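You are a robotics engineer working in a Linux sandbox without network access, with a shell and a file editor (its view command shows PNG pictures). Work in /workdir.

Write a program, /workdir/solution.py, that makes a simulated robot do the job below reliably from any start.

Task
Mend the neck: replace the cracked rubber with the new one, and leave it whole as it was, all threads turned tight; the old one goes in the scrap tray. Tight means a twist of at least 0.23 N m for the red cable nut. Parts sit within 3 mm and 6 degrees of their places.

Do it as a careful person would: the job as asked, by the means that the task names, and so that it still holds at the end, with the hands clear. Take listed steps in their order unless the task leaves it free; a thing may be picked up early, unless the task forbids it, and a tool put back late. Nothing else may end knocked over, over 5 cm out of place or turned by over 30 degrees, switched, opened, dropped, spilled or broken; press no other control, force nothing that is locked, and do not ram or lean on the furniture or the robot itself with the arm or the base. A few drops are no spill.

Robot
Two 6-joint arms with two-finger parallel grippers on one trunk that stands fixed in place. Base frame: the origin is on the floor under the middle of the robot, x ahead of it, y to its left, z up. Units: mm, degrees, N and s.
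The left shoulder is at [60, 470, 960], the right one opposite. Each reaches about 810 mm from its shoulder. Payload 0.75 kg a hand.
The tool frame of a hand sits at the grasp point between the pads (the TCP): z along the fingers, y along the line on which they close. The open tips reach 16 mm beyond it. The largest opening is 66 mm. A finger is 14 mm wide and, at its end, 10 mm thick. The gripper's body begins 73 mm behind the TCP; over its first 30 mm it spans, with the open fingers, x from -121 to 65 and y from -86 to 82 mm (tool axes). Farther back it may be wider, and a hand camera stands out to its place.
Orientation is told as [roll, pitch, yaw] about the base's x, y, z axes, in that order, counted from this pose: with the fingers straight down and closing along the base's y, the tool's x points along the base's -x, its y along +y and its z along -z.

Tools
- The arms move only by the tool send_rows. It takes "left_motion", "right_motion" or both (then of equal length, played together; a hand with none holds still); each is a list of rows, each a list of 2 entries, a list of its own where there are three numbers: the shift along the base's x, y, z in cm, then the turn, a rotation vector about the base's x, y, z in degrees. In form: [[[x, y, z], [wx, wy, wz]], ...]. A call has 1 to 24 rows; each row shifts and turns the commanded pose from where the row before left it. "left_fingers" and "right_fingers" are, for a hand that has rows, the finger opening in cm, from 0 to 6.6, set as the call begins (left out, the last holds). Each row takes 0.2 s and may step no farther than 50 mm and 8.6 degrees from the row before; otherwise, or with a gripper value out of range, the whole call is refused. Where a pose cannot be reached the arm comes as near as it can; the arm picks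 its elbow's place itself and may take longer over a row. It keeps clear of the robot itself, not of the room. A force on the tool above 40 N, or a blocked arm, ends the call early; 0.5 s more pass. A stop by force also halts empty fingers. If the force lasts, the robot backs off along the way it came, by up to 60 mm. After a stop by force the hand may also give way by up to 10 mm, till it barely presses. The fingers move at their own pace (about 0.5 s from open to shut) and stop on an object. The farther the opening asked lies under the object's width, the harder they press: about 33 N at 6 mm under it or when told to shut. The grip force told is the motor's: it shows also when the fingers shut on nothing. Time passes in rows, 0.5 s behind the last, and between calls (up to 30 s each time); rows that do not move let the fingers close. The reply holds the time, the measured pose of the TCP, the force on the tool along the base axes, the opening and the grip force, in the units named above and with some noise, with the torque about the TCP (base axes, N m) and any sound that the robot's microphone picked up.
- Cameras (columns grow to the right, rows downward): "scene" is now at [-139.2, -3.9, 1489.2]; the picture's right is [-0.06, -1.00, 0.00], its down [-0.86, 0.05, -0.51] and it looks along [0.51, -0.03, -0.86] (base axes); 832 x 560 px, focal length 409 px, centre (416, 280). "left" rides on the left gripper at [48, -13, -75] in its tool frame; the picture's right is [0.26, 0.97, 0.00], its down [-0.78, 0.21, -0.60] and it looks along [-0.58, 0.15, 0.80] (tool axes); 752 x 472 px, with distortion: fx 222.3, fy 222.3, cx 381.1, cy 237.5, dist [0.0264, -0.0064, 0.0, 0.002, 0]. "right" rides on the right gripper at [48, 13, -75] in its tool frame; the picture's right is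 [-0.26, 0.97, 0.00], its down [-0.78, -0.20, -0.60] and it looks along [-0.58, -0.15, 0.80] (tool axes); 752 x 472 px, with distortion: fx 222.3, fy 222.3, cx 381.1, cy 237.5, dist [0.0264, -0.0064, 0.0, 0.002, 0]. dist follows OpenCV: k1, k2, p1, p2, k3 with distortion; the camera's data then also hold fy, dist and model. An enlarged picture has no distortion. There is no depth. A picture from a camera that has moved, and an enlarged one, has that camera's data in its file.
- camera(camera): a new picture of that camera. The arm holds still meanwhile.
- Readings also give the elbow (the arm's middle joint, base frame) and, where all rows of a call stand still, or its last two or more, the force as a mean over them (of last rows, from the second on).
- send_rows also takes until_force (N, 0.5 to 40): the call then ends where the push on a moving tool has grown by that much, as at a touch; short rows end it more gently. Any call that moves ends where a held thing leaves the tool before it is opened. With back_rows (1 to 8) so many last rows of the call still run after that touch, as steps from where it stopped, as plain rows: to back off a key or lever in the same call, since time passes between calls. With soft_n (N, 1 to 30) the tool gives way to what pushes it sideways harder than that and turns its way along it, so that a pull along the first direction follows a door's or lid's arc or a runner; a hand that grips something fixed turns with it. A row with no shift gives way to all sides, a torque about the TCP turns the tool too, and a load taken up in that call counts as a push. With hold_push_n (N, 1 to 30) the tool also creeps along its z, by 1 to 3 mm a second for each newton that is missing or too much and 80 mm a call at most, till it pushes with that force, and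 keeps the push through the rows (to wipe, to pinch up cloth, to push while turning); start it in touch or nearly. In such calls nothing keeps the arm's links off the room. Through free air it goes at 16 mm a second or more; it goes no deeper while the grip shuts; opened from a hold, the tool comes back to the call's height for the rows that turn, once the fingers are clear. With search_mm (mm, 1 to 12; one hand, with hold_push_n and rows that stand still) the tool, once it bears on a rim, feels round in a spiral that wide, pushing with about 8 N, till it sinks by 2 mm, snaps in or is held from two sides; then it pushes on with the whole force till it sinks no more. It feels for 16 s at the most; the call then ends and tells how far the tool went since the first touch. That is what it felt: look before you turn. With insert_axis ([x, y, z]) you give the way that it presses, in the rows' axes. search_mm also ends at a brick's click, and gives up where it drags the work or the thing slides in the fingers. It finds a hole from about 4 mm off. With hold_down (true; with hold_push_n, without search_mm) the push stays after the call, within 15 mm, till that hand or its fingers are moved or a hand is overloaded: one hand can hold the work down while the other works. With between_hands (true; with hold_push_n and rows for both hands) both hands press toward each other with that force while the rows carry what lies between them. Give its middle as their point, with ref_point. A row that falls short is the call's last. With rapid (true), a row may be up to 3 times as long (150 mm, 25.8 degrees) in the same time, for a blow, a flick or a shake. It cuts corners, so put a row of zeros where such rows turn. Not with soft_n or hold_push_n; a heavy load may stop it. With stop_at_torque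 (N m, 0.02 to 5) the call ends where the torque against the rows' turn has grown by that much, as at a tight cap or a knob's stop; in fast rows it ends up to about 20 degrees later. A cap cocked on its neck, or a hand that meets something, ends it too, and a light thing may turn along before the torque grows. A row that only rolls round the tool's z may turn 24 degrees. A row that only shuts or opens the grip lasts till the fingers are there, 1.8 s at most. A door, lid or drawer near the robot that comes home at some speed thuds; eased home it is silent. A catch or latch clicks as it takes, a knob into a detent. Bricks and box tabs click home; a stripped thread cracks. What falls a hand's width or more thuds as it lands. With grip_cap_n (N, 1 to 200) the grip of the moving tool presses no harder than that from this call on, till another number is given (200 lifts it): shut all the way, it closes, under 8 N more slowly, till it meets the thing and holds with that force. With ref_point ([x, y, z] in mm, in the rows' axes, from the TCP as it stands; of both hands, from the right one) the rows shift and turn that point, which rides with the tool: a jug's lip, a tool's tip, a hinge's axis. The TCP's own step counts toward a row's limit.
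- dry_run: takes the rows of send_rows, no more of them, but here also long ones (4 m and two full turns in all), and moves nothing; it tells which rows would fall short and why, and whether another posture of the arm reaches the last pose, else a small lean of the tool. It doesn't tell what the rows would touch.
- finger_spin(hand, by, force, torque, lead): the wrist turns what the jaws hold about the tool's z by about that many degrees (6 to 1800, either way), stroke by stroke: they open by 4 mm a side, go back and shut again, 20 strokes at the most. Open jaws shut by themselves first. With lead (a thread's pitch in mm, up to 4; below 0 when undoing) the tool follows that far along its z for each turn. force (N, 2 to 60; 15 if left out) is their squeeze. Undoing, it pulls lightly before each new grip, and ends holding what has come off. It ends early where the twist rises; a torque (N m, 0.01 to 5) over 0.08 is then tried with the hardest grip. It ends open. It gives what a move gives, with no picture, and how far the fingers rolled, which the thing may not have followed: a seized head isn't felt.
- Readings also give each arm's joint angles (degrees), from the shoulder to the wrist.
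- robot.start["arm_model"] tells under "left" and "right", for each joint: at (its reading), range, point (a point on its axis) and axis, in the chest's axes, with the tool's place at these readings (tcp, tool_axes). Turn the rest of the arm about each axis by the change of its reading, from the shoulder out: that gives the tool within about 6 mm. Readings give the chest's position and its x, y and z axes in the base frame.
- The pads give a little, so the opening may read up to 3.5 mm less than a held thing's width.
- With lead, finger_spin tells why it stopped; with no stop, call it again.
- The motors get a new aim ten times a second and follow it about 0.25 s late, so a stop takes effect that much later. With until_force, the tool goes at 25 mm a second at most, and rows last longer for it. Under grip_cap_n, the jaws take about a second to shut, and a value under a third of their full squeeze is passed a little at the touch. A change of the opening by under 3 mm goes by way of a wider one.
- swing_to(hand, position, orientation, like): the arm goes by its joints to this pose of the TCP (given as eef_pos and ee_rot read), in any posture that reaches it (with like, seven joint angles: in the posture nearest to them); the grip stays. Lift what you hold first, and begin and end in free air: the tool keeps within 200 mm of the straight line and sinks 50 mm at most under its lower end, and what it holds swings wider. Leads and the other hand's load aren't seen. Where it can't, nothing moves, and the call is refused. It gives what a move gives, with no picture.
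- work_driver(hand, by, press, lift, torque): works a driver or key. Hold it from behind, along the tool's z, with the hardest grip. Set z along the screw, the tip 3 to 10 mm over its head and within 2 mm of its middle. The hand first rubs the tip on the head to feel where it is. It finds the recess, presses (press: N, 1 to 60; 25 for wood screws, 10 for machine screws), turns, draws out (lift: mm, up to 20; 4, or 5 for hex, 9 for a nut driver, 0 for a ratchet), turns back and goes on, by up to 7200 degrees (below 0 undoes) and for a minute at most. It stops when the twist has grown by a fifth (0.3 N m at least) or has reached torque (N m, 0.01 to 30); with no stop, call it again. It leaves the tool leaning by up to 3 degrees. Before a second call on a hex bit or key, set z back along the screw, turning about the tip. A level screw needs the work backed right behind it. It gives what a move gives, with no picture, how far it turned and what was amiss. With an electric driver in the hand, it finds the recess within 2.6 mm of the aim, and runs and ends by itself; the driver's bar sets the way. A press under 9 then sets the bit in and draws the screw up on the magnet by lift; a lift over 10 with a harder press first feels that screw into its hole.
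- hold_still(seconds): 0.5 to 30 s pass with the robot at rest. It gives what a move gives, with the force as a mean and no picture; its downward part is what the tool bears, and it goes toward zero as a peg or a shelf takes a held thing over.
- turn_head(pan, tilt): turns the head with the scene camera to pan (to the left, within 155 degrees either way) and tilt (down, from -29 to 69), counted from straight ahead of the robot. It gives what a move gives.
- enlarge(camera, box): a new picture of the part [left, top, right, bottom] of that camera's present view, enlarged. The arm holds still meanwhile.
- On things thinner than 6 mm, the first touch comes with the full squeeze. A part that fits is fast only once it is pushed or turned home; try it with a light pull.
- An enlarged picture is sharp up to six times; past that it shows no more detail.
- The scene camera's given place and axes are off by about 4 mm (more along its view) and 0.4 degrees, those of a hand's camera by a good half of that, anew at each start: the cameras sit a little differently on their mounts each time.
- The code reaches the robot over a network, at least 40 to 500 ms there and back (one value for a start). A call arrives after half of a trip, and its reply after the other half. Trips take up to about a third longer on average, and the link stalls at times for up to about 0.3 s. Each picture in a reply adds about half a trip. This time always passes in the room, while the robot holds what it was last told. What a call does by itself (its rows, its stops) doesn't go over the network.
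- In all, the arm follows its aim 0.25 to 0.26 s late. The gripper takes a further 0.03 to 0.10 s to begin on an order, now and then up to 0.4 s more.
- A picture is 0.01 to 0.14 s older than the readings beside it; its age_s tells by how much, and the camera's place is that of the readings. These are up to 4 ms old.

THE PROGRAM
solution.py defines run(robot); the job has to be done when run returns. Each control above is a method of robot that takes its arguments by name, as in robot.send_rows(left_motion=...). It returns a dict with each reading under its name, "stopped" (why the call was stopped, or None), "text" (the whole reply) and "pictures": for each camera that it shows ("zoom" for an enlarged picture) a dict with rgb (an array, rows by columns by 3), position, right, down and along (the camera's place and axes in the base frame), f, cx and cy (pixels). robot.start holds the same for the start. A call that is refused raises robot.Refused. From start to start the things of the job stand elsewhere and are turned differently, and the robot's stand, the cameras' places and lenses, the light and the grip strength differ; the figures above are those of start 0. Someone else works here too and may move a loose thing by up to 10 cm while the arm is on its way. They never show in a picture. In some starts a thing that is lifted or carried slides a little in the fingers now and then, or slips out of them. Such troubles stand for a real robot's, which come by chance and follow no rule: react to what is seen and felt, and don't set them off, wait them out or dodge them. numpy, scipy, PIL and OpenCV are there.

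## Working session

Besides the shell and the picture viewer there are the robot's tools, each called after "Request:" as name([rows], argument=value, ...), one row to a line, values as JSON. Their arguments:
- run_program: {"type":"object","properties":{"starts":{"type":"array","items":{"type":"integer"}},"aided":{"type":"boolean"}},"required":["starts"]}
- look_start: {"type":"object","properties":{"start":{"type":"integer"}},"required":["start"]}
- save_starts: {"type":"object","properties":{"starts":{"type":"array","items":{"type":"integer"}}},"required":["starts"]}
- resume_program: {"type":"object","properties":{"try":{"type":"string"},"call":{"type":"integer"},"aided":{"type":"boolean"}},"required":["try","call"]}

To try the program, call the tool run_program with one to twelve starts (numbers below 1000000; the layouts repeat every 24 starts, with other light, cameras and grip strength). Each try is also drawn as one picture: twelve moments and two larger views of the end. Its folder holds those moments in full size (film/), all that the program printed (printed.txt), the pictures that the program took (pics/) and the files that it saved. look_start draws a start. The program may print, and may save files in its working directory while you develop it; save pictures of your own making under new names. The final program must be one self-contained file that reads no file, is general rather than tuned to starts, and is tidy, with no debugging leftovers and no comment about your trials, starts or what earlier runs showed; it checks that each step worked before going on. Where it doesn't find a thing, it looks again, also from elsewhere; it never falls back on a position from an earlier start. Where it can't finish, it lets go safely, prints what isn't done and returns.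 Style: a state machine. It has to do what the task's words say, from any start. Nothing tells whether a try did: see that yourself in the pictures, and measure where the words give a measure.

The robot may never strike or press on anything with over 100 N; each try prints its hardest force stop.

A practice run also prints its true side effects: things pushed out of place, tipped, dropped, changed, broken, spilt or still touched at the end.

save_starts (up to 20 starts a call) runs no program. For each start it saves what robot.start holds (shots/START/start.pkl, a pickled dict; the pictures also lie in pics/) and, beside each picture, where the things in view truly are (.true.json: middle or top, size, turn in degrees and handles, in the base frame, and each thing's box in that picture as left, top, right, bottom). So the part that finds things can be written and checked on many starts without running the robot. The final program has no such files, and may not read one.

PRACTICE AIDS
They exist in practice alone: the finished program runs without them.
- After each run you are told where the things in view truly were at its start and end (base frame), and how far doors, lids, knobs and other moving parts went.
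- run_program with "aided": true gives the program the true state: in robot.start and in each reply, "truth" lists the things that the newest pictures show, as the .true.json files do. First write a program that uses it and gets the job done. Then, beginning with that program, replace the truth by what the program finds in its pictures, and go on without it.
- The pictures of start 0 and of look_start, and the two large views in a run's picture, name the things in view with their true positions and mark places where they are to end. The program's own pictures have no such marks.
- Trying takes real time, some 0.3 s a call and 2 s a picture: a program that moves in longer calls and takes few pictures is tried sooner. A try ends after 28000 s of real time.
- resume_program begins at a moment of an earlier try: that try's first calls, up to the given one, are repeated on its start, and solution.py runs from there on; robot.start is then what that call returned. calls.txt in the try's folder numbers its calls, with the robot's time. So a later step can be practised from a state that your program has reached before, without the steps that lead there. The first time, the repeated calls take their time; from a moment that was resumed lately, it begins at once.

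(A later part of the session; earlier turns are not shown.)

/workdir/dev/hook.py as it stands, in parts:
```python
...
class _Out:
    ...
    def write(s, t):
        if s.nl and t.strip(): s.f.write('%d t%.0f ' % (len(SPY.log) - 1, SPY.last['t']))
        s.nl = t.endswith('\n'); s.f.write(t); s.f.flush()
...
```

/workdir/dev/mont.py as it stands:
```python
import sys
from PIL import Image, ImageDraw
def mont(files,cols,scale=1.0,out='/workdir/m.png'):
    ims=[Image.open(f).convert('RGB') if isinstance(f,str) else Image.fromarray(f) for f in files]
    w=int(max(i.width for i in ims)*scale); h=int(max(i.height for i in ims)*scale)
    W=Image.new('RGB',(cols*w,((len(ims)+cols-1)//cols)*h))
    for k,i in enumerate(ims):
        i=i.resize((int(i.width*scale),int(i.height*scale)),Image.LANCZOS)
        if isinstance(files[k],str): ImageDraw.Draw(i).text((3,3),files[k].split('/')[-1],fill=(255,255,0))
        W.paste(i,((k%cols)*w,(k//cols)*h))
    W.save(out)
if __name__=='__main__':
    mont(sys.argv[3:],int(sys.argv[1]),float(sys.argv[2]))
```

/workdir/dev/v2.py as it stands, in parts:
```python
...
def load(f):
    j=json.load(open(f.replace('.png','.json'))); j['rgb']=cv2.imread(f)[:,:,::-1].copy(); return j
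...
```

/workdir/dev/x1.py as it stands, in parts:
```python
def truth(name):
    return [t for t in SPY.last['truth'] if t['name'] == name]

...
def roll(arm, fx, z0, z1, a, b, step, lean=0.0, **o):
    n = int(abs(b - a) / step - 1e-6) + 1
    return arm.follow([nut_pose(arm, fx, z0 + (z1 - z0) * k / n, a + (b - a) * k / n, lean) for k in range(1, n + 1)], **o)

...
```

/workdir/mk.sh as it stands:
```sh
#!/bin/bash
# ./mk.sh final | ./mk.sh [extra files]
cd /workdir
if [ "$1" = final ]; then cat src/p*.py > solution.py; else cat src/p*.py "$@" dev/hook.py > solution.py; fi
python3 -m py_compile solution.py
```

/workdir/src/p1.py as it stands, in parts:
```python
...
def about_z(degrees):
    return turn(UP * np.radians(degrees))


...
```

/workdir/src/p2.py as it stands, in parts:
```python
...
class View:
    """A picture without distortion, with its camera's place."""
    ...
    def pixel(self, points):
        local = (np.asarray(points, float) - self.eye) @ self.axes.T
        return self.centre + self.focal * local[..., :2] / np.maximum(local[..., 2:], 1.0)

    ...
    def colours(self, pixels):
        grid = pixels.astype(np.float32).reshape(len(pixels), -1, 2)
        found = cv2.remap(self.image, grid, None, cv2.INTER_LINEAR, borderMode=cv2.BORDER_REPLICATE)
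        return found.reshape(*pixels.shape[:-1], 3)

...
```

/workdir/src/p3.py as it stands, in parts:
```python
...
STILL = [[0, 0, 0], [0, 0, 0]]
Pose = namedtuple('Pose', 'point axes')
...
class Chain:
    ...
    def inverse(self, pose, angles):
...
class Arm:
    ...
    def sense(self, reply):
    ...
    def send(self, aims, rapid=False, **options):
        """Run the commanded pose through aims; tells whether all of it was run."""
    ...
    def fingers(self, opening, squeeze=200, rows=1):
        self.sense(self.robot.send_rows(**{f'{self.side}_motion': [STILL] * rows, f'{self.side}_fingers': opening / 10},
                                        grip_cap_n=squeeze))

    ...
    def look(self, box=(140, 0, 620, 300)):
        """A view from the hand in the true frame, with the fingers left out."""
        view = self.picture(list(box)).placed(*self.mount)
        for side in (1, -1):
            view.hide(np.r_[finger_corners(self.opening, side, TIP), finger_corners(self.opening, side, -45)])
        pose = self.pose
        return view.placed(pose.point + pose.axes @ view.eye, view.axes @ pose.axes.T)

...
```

```bash
cd /workdir && R=runs/010_start0; python3 dev/mont.py 2 0.9 $R/fit_0006_001.jpg $R/fit_0007_002.jpg $R/fit_0015_004.jpg $(ls $R/pics/*zoom.png | tail -1)
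```

```text
(no output)
```

View /workdir/m.png

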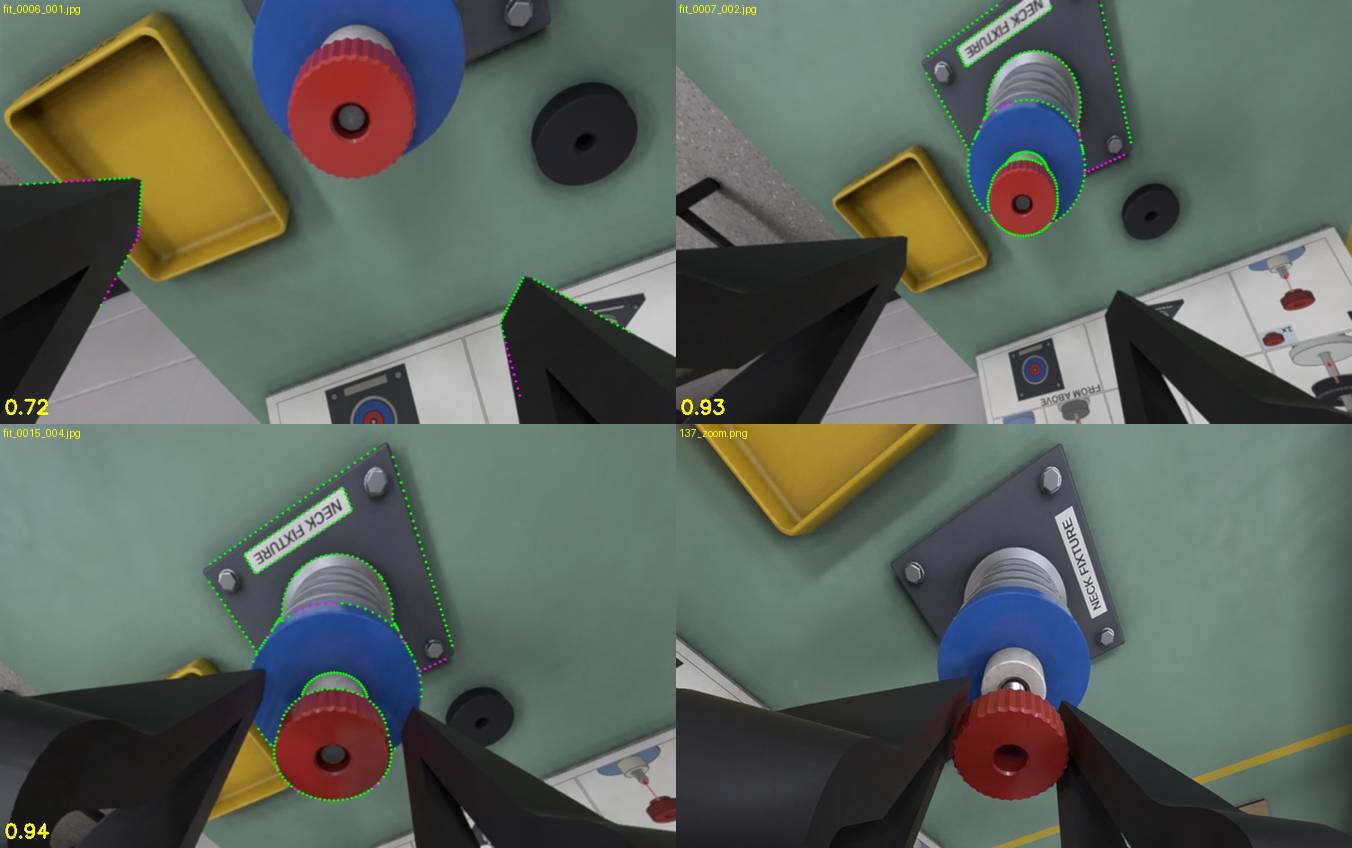

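```bash
cd /workdir
python3 - <<'E'
s=open('dev/x1.py').read()
i=s.index("    a = 90\n")
s=s[:i]+'''    roll(arm, fx, z, z, 90, -90, 8, free=False)
    a = -90
    for k in range(52):
        d = 15 if k < 8 else 6
        arm.send([Pose(arm.aim.point, arm.aim.axes @ about_z(d / 2)), Pose(arm.aim.point, arm.aim.axes @ about_z(d))]); a += d
        m = robot.send_rows(left_motion=[STILL] * 4); arm.sense(m)
        tr = ''
        if k % 4 == 3: arm.look(); tr = str([(t['centre'][2], t['yaw']) for t in truth('red cable nut')])
        aim = arm.chain.inverse(arm.aim, arm.angles)
        print('tighten', a, 'lag %.2f' % np.degrees(aim[5] - arm.angles[5]), 'Tz', m['left_ft_torque'][2], tr, [l for l in m['text'].split('\\n') if 'mean' in l or 'sound' in l or 'heard' in l])
        if a > 165:
            arm.fingers(42); roll(arm, fx, z, z, a, 0, 22, rapid=True); arm.fingers(0); a = 0
'''
open('dev/x2.py','w').write(s)
E
./mk.sh dev/x2.py
```

```text
(no output)
```

Request:
run_program(starts=[0], aided=true)

```text
start 0: the program ran to its end; ended at 203 s after 142 calls; force stops 0; side effects: neck nut is still touched; picture: runs/011_start0/film.png
truly, at the start (base frame, mm): rubber middle [435.0, 123.0, 780.0], turned -90.0 degrees; neck disc middle [435.0, 123.0, 792.0], turned -90.0 degrees; rubber middle [435.0, 123.0, 805.0], turned -90.0 degrees; neck disc middle [435.0, 123.0, 817.0], turned -90.0 degrees; rubber middle [555.0, 186.0, 748.0], turned 151.0 degrees; neck disc middle [435.0, 123.0, 842.0], turned -90.0 degrees; rubber middle [435.0, 123.0, 855.0], turned -90.0 degrees; blue head plate middle [435.0, 123.0, 869.0], turned -90.0 degrees; cable bushing middle [435.0, 123.0, 882.0], turned -90.0 degrees; red cable nut middle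 [435.0, 123.0, 897.0], turned -90.0 degrees; cracked rubber middle [435.0, 123.0, 830.0], turned -90.0 degrees; neck scrap top [475.0, -22.0, 744.0], turned -90.0 degrees; load cell middle [469.0, 423.0, 758.0], turned -90.0 degrees; brown mailer right inner wall middle [329.0, 440.0, 741.0], turned to -0.0 degrees (shut 90.0, open 0.0); brown mailer right wall top middle [329.0, 467.0, 741.0], turned to -0.0 degrees (shut 90.0, open 0.0); scrap tray middle [475.0, -22.0, 752.0], turned -90.0 degrees
truly, at the end (base frame, mm): rubber middle [435.0, 123.0, 780.0], turned -91.0 degrees; neck disc middle [435.0, 123.0, 792.0], turned -91.0 degrees; rubber middle [435.0, 123.0, 804.0], turned -91.0 degrees; neck disc middle [435.0, 123.0, 817.0], turned -91.0 degrees; rubber middle [555.0, 186.0, 748.0], turned 151.0 degrees; neck disc middle [435.0, 123.0, 842.0], turned -91.0 degrees; rubber middle [435.0, 123.0, 854.0], turned -91.0 degrees; blue head plate middle [435.0, 123.0, 868.0], turned -91.0 degrees; cable bushing middle [435.0, 123.0, 881.0], turned -92.0 degrees; red cable nut middle [435.0, 123.0, 897.0], turned 163.0 degrees; cracked rubber middle [435.0, 123.0, 829.0], turned -91.0 degrees; neck scrap top [475.0, -22.0, 744.0], turned -90.0 degrees; scrap tray middle [475.0, -22.0, 752.0], turned -90.0 degrees; leaflet middle [755.0, 135.0, 873.0], turned -85.0 degrees; load cell middle [469.0, 423.0, 758.0], turned -90.0 degrees; brown mailer right inner wall middle [329.0, 440.0, 741.0], turned to -0.0 degrees (shut 90.0, open 0.0)
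truly, parts that move: brown mailer right inner wall turns from 90 (shut) to 0 (open) degrees: -0 at the start, -0 to -0 on the way, -0 at the end; brown mailer right wall top turns from 90 (shut) to 0 (open) degrees: -0 at the start, -0 to -0 on the way, -0 at the end; brown mailer right outer wall turns from 90 (shut) to 0 (open) degrees: -0 at the start, -0 to -0 on the way, -0 at the end
139 t199 tighten 120 lag -1.46 Tz 0.25  ['left_mean force: [2.34, -2.77, 0.5]', 'right_mean force: [0.43, 0.3, -0.01]']
142 t202 tighten 126 lag -2.67 Tz 0.44 [(897.0, 163.0)] ['left_mean force: [1.38, -1.85, -0.13]', 'right_mean force: [-0.34, -0.26, 0.11]']
```

```bash
cd /workdir && grep tighten runs/011_start0/log.txt | cut -c1-110; python3 - <<'E'
import pickle
L=pickle.load(open('/workdir/runs/011_start0/log.pkl','rb'))
seen=set()
for i,e in enumerate(L):
    for l in e['text'].split('\n'):
        k=l.split(':')[0]
        if k not in seen: seen.add(k); print(i,l[:120])
E
```

```text
24 t43 tighten -75 lag -0.46 Tz 0.04  ['left_mean force: [-1.71, 1.07, -0.65]', 'right_mean force: [-0.19, -0.
26 t46 tighten -60 lag -0.08 Tz 0.03  ['left_mean force: [0.22, -0.92, -0.24]', 'right_mean force: [-0.31, -0.
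28 t49 tighten -45 lag -0.08 Tz -0.01  ['left_mean force: [0.05, -1.0, 0.02]', 'right_mean force: [-0.36, -0.3
31 t52 tighten -30 lag -0.04 Tz 0.03 [(897.0, 30.0)] ['left_mean force: [1.39, -2.36, 0.18]', 'right_mean forc
33 t56 tighten -15 lag -0.47 Tz 0.05  ['left_mean force: [0.96, -1.45, -0.17]', 'right_mean force: [-0.31, -0.
35 t58 tighten 0 lag -0.25 Tz 0.06  ['left_mean force: [3.42, -4.14, 0.07]', 'right_mean force: [-0.23, -0.19,
37 t61 tighten 15 lag -0.54 Tz 0.05  ['left_mean force: [0.86, -2.04, 0.04]', 'right_mean force: [-0.16, -0.26
40 t64 tighten 30 lag -0.43 Tz 0.04 [(897.0, -30.0)] ['left_mean force: [0.3, -0.78, -1.53]', 'right_mean forc
42 t68 tighten 36 lag -0.37 Tz 0.05  ['left_mean force: [3.15, -3.84, -0.04]', 'right_mean force: [-0.34, -0.1
44 t70 tighten 42 lag -0.36 Tz 0.11  ['left_mean force: [1.58, -2.02, -0.29]', 'right_mean force: [-0.1, 0.03,
46 t73 tighten 48 lag -0.33 Tz 0.07  ['left_mean force: [-1.0, 0.02, 0.23]', 'right_mean force: [-0.32, 0.14, 
49 t76 tighten 54 lag -0.42 Tz 0.12 [(897.0, -54.0)] ['left_mean force: [0.6, -1.85, -0.27]', 'right_mean forc
51 t80 tighten 60 lag -0.54 Tz 0.08  ['left_mean force: [1.18, -1.8, -0.04]', 'right_mean force: [-0.14, 0.16,
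53 t83 tighten 66 lag -0.53 Tz 0.09  ['left_mean force: [0.47, -1.23, -0.16]', 'right_mean force: [-0.25, -0.2
55 t86 tighten 72 lag -0.42 Tz 0.09  ['left_mean force: [0.94, -1.62, -0.21]', 'right_mean force: [0.12, -0.01
58 t89 tighten 78 lag -0.64 Tz 0.07 [(897.0, -77.0)] ['left_mean force: [-0.65, -0.37, -0.12]', 'right_mean fo
60 t92 tighten 84 lag -0.53 Tz 0.08  ['left_mean force: [3.52, -4.32, -0.07]', 'right_mean force: [-0.21, 0.21
62 t95 tighten 90 lag -0.46 Tz 0.11  ['left_mean force: [-0.95, 0.42, 0.0]', 'right_mean force: [-0.33, 0.1, -
64 t98 tighten 96 lag -0.55 Tz 0.1  ['left_mean force: [3.3, -3.88, 2.01]', 'right_mean force: [-0.22, 0.22, 0
67 t101 tighten 102 lag -0.82 Tz 0.13 [(897.0, -101.0)] ['left_mean force: [-0.28, -0.6, -1.42]', 'right_mean 
69 t104 tighten 108 lag -0.75 Tz 0.15  ['left_mean force: [2.82, -3.62, 1.9]', 'right_mean force: [0.1, 0.03, 
71 t107 tighten 114 lag -1.02 Tz 0.15  ['left_mean force: [0.91, -1.75, -0.12]', 'right_mean force: [-0.31, 0.
73 t110 tighten 120 lag -0.75 Tz 0.12  ['left_mean force: [0.58, -1.69, -0.03]', 'right_mean force: [0.29, -0.
76 t113 tighten 126 lag -0.53 Tz 0.14 [(897.0, -125.0)] ['left_mean force: [0.51, -1.95, -0.04]', 'right_mean 
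78 t116 tighten 132 lag -0.72 Tz 0.16  ['left_mean force: [0.85, -1.77, 0.02]', 'right_mean force: [-0.1, -0.1
80 t119 tighten 138 lag -0.62 Tz 0.15  ['left_mean force: [-0.77, -0.53, -1.5]', 'right_mean force: [-0.27, -0
82 t122 tighten 144 lag -0.84 Tz 0.16  ['left_mean force: [0.03, -1.56, -0.09]', 'right_mean force: [0.11, 0.1
85 t125 tighten 150 lag -1.23 Tz 0.16 [(897.0, -147.0)] ['left_mean force: [0.55, -1.64, -0.31]', 'right_mean 
87 t128 tighten 156 lag -0.96 Tz 0.19  ['left_mean force: [2.42, -4.04, 1.98]', 'right_mean force: [-0.05, 0.0
89 t131 tighten 162 lag -0.86 Tz 0.21  ['left_mean force: [1.05, -2.18, -0.12]', 'right_mean force: [-0.17, -0
91 t134 tighten 168 lag -1.44 Tz 0.19  ['left_mean force: [3.19, -4.29, 0.44]', 'right_mean force: [0.03, 0.07
97 t142 tighten 6 lag -1.16 Tz 0.16 [(897.0, -169.0)] ['left_mean force: [3.13, -3.69, -0.04]', 'right_mean fo
99 t146 tighten 12 lag -1.39 Tz 0.19  ['left_mean force: [3.32, -3.77, 0.53]', 'right_mean force: [0.19, 0.03,
101 t149 tighten 18 lag -1.50 Tz 0.17  ['left_mean force: [2.37, -3.25, -0.16]', 'right_mean force: [-0.03, 0.
103 t152 tighten 24 lag -1.40 Tz 0.21  ['left_mean force: [2.12, -3.37, 0.1]', 'right_mean force: [0.1, -0.04,
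106 t154 tighten 30 lag -1.57 Tz 0.2 [(897.0, 168.0)] ['left_mean force: [-0.17, -0.87, -1.06]', 'right_mean f
108 t158 tighten 36 lag -2.17 Tz 0.33  ['left_mean force: [-0.1, -1.06, -0.36]', 'right_mean force: [0.14, 0.1
110 t161 tighten 42 lag -2.27 Tz 0.4  ['left_mean force: [0.4, -1.78, 0.39]', 'right_mean force: [0.03, 0.1, 0
112 t164 tighten 48 lag -1.66 Tz 0.23  ['left_mean force: [-0.6, -0.8, 0.04]', 'right_mean force: [0.22, 0.06,
115 t166 tighten 54 lag -1.17 Tz 0.19 [(897.0, 163.0)] ['left_mean force: [2.09, -3.58, 1.35]', 'right_mean fo
117 t170 tighten 60 lag -2.59 Tz 0.36  ['left_mean force: [1.22, -2.5, 0.65]', 'right_mean force: [0.14, 0.03,
119 t172 tighten 66 lag -2.20 Tz 0.32  ['left_mean force: [-1.33, 0.03, 0.17]', 'right_mean force: [-0.13, 0.0
121 t175 tighten 72 lag -1.45 Tz 0.24  ['left_mean force: [2.6, -3.57, 2.84]', 'right_mean force: [-0.09, -0.3
124 t178 tighten 78 lag -2.35 Tz 0.34 [(897.0, 163.0)] ['left_mean force: [1.47, -2.65, 0.67]', 'right_mean fo
126 t182 tighten 84 lag -2.81 Tz 0.42  ['left_mean force: [0.74, -2.11, 0.8]', 'right_mean force: [-0.11, 0.13
128 t184 tighten 90 lag -1.88 Tz 0.32  ['left_mean force: [0.4, -1.06, 0.07]', 'right_mean force: [0.01, 0.04,
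130 t187 tighten 96 lag -0.99 Tz 0.16  ['left_mean force: [1.24, -1.19, -0.14]', 'right_mean force: [0.05, 0.1
133 t190 tighten 102 lag -1.78 Tz 0.27 [(897.0, 163.0)] ['left_mean force: [1.04, -1.41, 0.26]', 'right_mean f
135 t194 tighten 108 lag -2.48 Tz 0.43  ['left_mean force: [-0.07, -0.74, -0.21]', 'right_mean force: [-0.43, 
137 t196 tighten 114 lag -1.49 Tz 0.28  ['left_mean force: [1.43, -1.68, -0.19]', 'right_mean force: [0.12, -0
139 t199 tighten 120 lag -1.46 Tz 0.25  ['left_mean force: [2.34, -2.77, 0.5]', 'right_mean force: [0.43, 0.3,
142 t202 tighten 126 lag -2.67 Tz 0.44 [(897.0, 163.0)] ['left_mean force: [1.38, -1.85, -0.13]', 'right_mean 
0 t: 0.0
0 left_eef_pos: [344.0, 237.4, 1057.4]
0 left_ee_rot: [0.7, 0.6, -0.2]
0 left_wrist_force: [0.4, 0.5, 0.4]
0 left_ft_torque: [-0.02, -0.01, 0.02]
0 left_opening: 66.0
0 left_grasp_force: 0.1
0 left_joint angles: [39.4, 2.0, 0.0, 88.1, -0.1, 90.8, 39.2]
0 left_elbow: [116.5, 425.3, 1258.9]
0 right_eef_pos: [283.7, -51.4, 1089.4]
0 right_ee_rot: [-0.8, 0.4, 0.2]
0 right_wrist_force: [0.2, 0.1, 0.5]
0 right_ft_torque: [-0.01, 0.02, 0.02]
0 right_opening: 66.1
0 right_grasp_force: 0.1
0 right_joint angles: [61.9, 27.7, 0.0, 44.7, 0.0, 108.6, 61.6]
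0 right_elbow: [148.6, -302.3, 1201.3]
0 chest position: [0.0, 0.0, 959.9]
0 chest axes: [[1.0, -0.0004, 0.0], [0.0004, 1.0, 0.0], [0.0, 0.0, 1.0]]
0 head pan, tilt: [-3.3, 59.4]
3 right joints allow a turn about the tool's z of: [170.0, -170.0]
4 left joints allow a turn about the tool's z of: [170.0, -170.0]
6 2.91 times; it has an f, cx and cy of its own
7 1.60 times; it has an f, cx and cy of its own
10 left_mean force: [2.03, -1.88, 0.48]
10 right_mean force: [-0.61, -0.22, -0.5]
```

```bash
cd /workdir
python3 - <<'E'
import json,glob,numpy as np
for s in range(24):
    T={}
    for f in glob.glob(f'shots/{s}/pics/*.true.json'):
        for t in json.load(open(f))['things']:
            c=t.get('centre',t.get('top'))
            if t['name']=='rubber' and c[2]>760: continue
            T[t['name']]=(c,t.get('yaw'),t.get('size'),t.get('tilt'))
    N=np.array(T['blue head plate'][0][:2])
    def r(n): return (np.array(T[n][0][:2])-N).astype(int).tolist() if n in T else None
    R=np.array(T['rubber'][0][:2]) if 'rubber' in T else N
    print(s,N,'rubber',r('rubber'),'dL %.0f dR %.0f'%(np.hypot(*(R-[60,470])),np.hypot(*(R-[60,-470]))),'tray',r('scrap tray'),T['scrap tray'][1],'leaflet',r('leaflet'),T.get('leaflet',[0,0,0,0])[1:] , set(T)-{'rubber','scrap tray','leaflet','neck disc','blue head plate','cable bushing','red cable nut','cracked rubber','neck scrap','load cell'}-{k for k in T if 'mailer' in k})
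E
python3 dev/mont.py 3 0.55 shots/{7,11,13,14,17,20}/pics/000_scene.png
```

```text
0 [435. 123.] rubber [120, 63] dL 571 dR 822 tray [40, -145] -90.0 leaflet None [0, 0, 0] set()
1 [435.  73.] rubber [-128, -34] dL 497 dR 566 tray [40, -145] -90.0 leaflet None [0, 0, 0] set()
2 [435.  73.] rubber [-58, 123] dL 419 dR 738 tray [40, -145] -90.0 leaflet None [0, 0, 0] set()Traceback (most recent call last):
  File "<stdin>", line 12, in <module>
KeyError: 'scrap tray'
```

View /workdir/m.png

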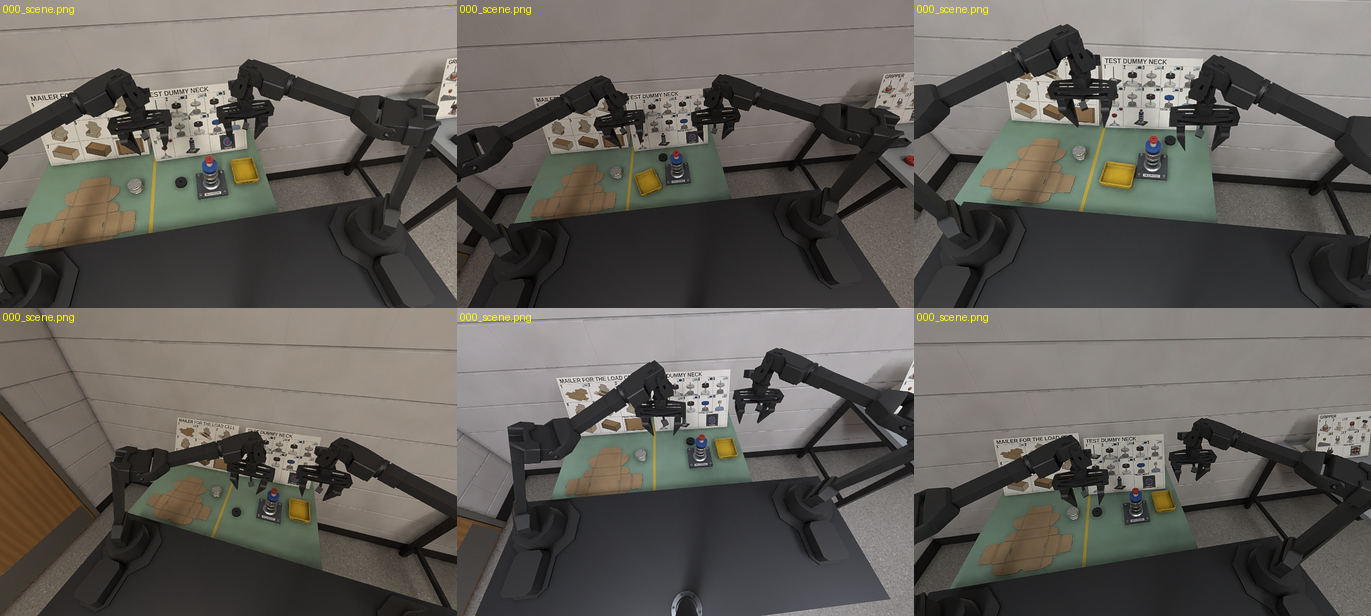

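```bash
cd /workdir && python3 - <<'E'
import json,glob,numpy as np,pickle,sys
exec(open('src/p1.py').read()+open('src/p2.py').read())
for s in range(24):
    T={}
    for f in glob.glob(f'shots/{s}/pics/*.true.json'):
        for t in json.load(open(f))['things']:
            c=t.get('centre',t.get('top'))
            if t['name']=='rubber' and c[2]>760: continue
            T[t['name']]=(c,t.get('yaw'),t.get('size'),t.get('tilt'))
    N=np.array(T['blue head plate'][0][:2])
    def r(n): return (np.array(T[n][0][:2])-N).astype(int).tolist() if n in T else None
    R=np.array(T['rubber'][0][:2]) if 'rubber' in T else N
    v=View(pickle.load(open(f'shots/{s}/start.pkl','rb'))['pictures']['scene'])
    out=[]
    for z in (833,):
        for y in (-60,60,180):
            xs=np.arange(60,300,1.); c=v.colours(v.pixel(np.c_[xs,xs*0+y,xs*0+z])[:,None])[:,0]
            g=np.linalg.norm(c[3:]-c[:-3],axis=1); out.append(int(xs[g.argmax()]+1))
    xs=np.arange(N[0]+170,N[0]+420,1.); c=v.colours(v.pixel(np.c_[xs,xs*0+N[1]-20,xs*0+740])[:,None])[:,0]; gr=(c[:,1]>c[:,0]*1.1)
    print(s,N,'rubber',r('rubber'),'dL %.0f dR %.0f'%(np.hypot(*(R-[60,470])),np.hypot(*(R-[60,-470]))),'tray',r('scrap tray'),'leaflet',r('leaflet'),T.get('leaflet',[0,0,0,0])[1:3],'stand',out,'mat end',int(xs[gr][-1]-N[0]) if gr.any() else None)
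E
```

```text
0 [435. 123.] rubber [120, 63] dL 571 dR 822 tray [40, -145] leaflet None [0, 0] stand [182, 182, 182] mat end 239
1 [435.  73.] rubber [-128, -34] dL 497 dR 566 tray [40, -145] leaflet None [0, 0] stand [184, 184, 184] mat end 174
2 [435.  73.] rubber [-58, 123] dL 419 dR 738 tray [40, -145] leaflet None [0, 0] stand [180, 180, 180] mat end None
3 [485.  73.] rubber [-117, 183] dL 375 dR 789 tray None leaflet None [0, 0] stand [207, 207, 207] mat end 200
4 [435. 123.] rubber [112, 35] dL 578 dR 795 tray [40, -145] leaflet None [0, 0] stand [183, 183, 183] mat end 197
5 [485. 123.] rubber [-67, 127] dL 420 dR 804 tray [40, -145] leaflet None [0, 0] stand [192, 191, 190] mat end None
6 [485.  73.] rubber [-3, 219] dL 458 dR 871 tray [40, -145] leaflet None [0, 0] stand [195, 206, 206] mat end None
7 [385. -27.] rubber [28, 122] dL 515 dR 666 tray [40, -145] leaflet None [0, 0] stand [281, 188, 186] mat end 181
8 [435. 123.] rubber [107, 87] dL 548 dR 834 tray [40, -145] leaflet None [0, 0] stand [182, 182, 182] mat end 180
9 [435.  23.] rubber [-77, 103] dL 455 dR 666 tray [40, -145] leaflet None [0, 0] stand [174, 174, 175] mat end 209
10 [435. 123.] rubber [-127, -31] dL 452 dR 614 tray [40, -145] leaflet None [0, 0] stand [174, 174, 173] mat end None
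11 [385. -27.] rubber [112, 68] dL 612 dR 672 tray [-37, 145] leaflet None [0, 0] stand [274, 181, 181] mat end 189
12 [435. 123.] rubber [-130, -58] dL 473 dR 588 tray [40, -145] leaflet None [0, 0] stand [174, 228, 174] mat end 203
13 [435.  23.] rubber [146, -69] dL 733 dR 672 tray [-59, 127] leaflet None [0, 0] stand [179, 178, 289] mat end 219
14 [435. -27.] rubber [-59, 161] dL 461 dR 682 tray [40, -145] leaflet None [0, 0] stand [173, 172, 172] mat end 199
15 [435. 123.] rubber [46, 193] dL 448 dR 892 tray [40, -145] leaflet None [0, 0] stand [185, 185, 185] mat end 201
16 [385. -27.] rubber [-13, 148] dL 468 dR 668 tray [40, -145] leaflet None [0, 0] stand [183, 183, 183] mat end 235
17 [ 385. -127.] rubber [110, 35] dL 711 dR 576 tray [40, -145] leaflet None [0, 0] stand [180, 179, 195] mat end 212
18 [435.  73.] rubber [-126, 93] dL 393 dR 683 tray [40, -145] leaflet None [0, 0] stand [173, 174, 174] mat end None
19 [435. 123.] rubber [-133, 9] dL 416 dR 649 tray [40, -145] leaflet None [0, 0] stand [181, 181, 182] mat end None
20 [435. -77.] rubber [29, 189] dL 540 dR 708 tray [40, -145] leaflet None [0, 0] stand [176, 176, 176] mat end None
21 [435. 123.] rubber [14, 128] dL 446 dR 819 tray [40, -145] leaflet None [0, 0] stand [174, 174, 173] mat end 188
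22 [435.  23.] rubber [48, 148] dL 518 dR 768 tray None leaflet None [0, 0] stand [176, 176, 176] mat end None
23 [435. 123.] rubber [50, 194] dL 452 dR 894 tray [40, -145] leaflet None [0, 0] stand [180, 180, 180] mat end None
```

```bash
cd /workdir && ls runs/010_start0/film | head -20; python3 -c "
from PIL import Image
im=Image.open('runs/010_start0/film.png'); print(im.size)"
```

```text
00_0s.png
01_20s.png
02_31s.png
03_50s.png
04_72s.png
05_85s.png
06_104s.png
07_118s.png
08_141s.png
09_177s.png
10_202s.png
11_229s.png
(1280, 1000)
```

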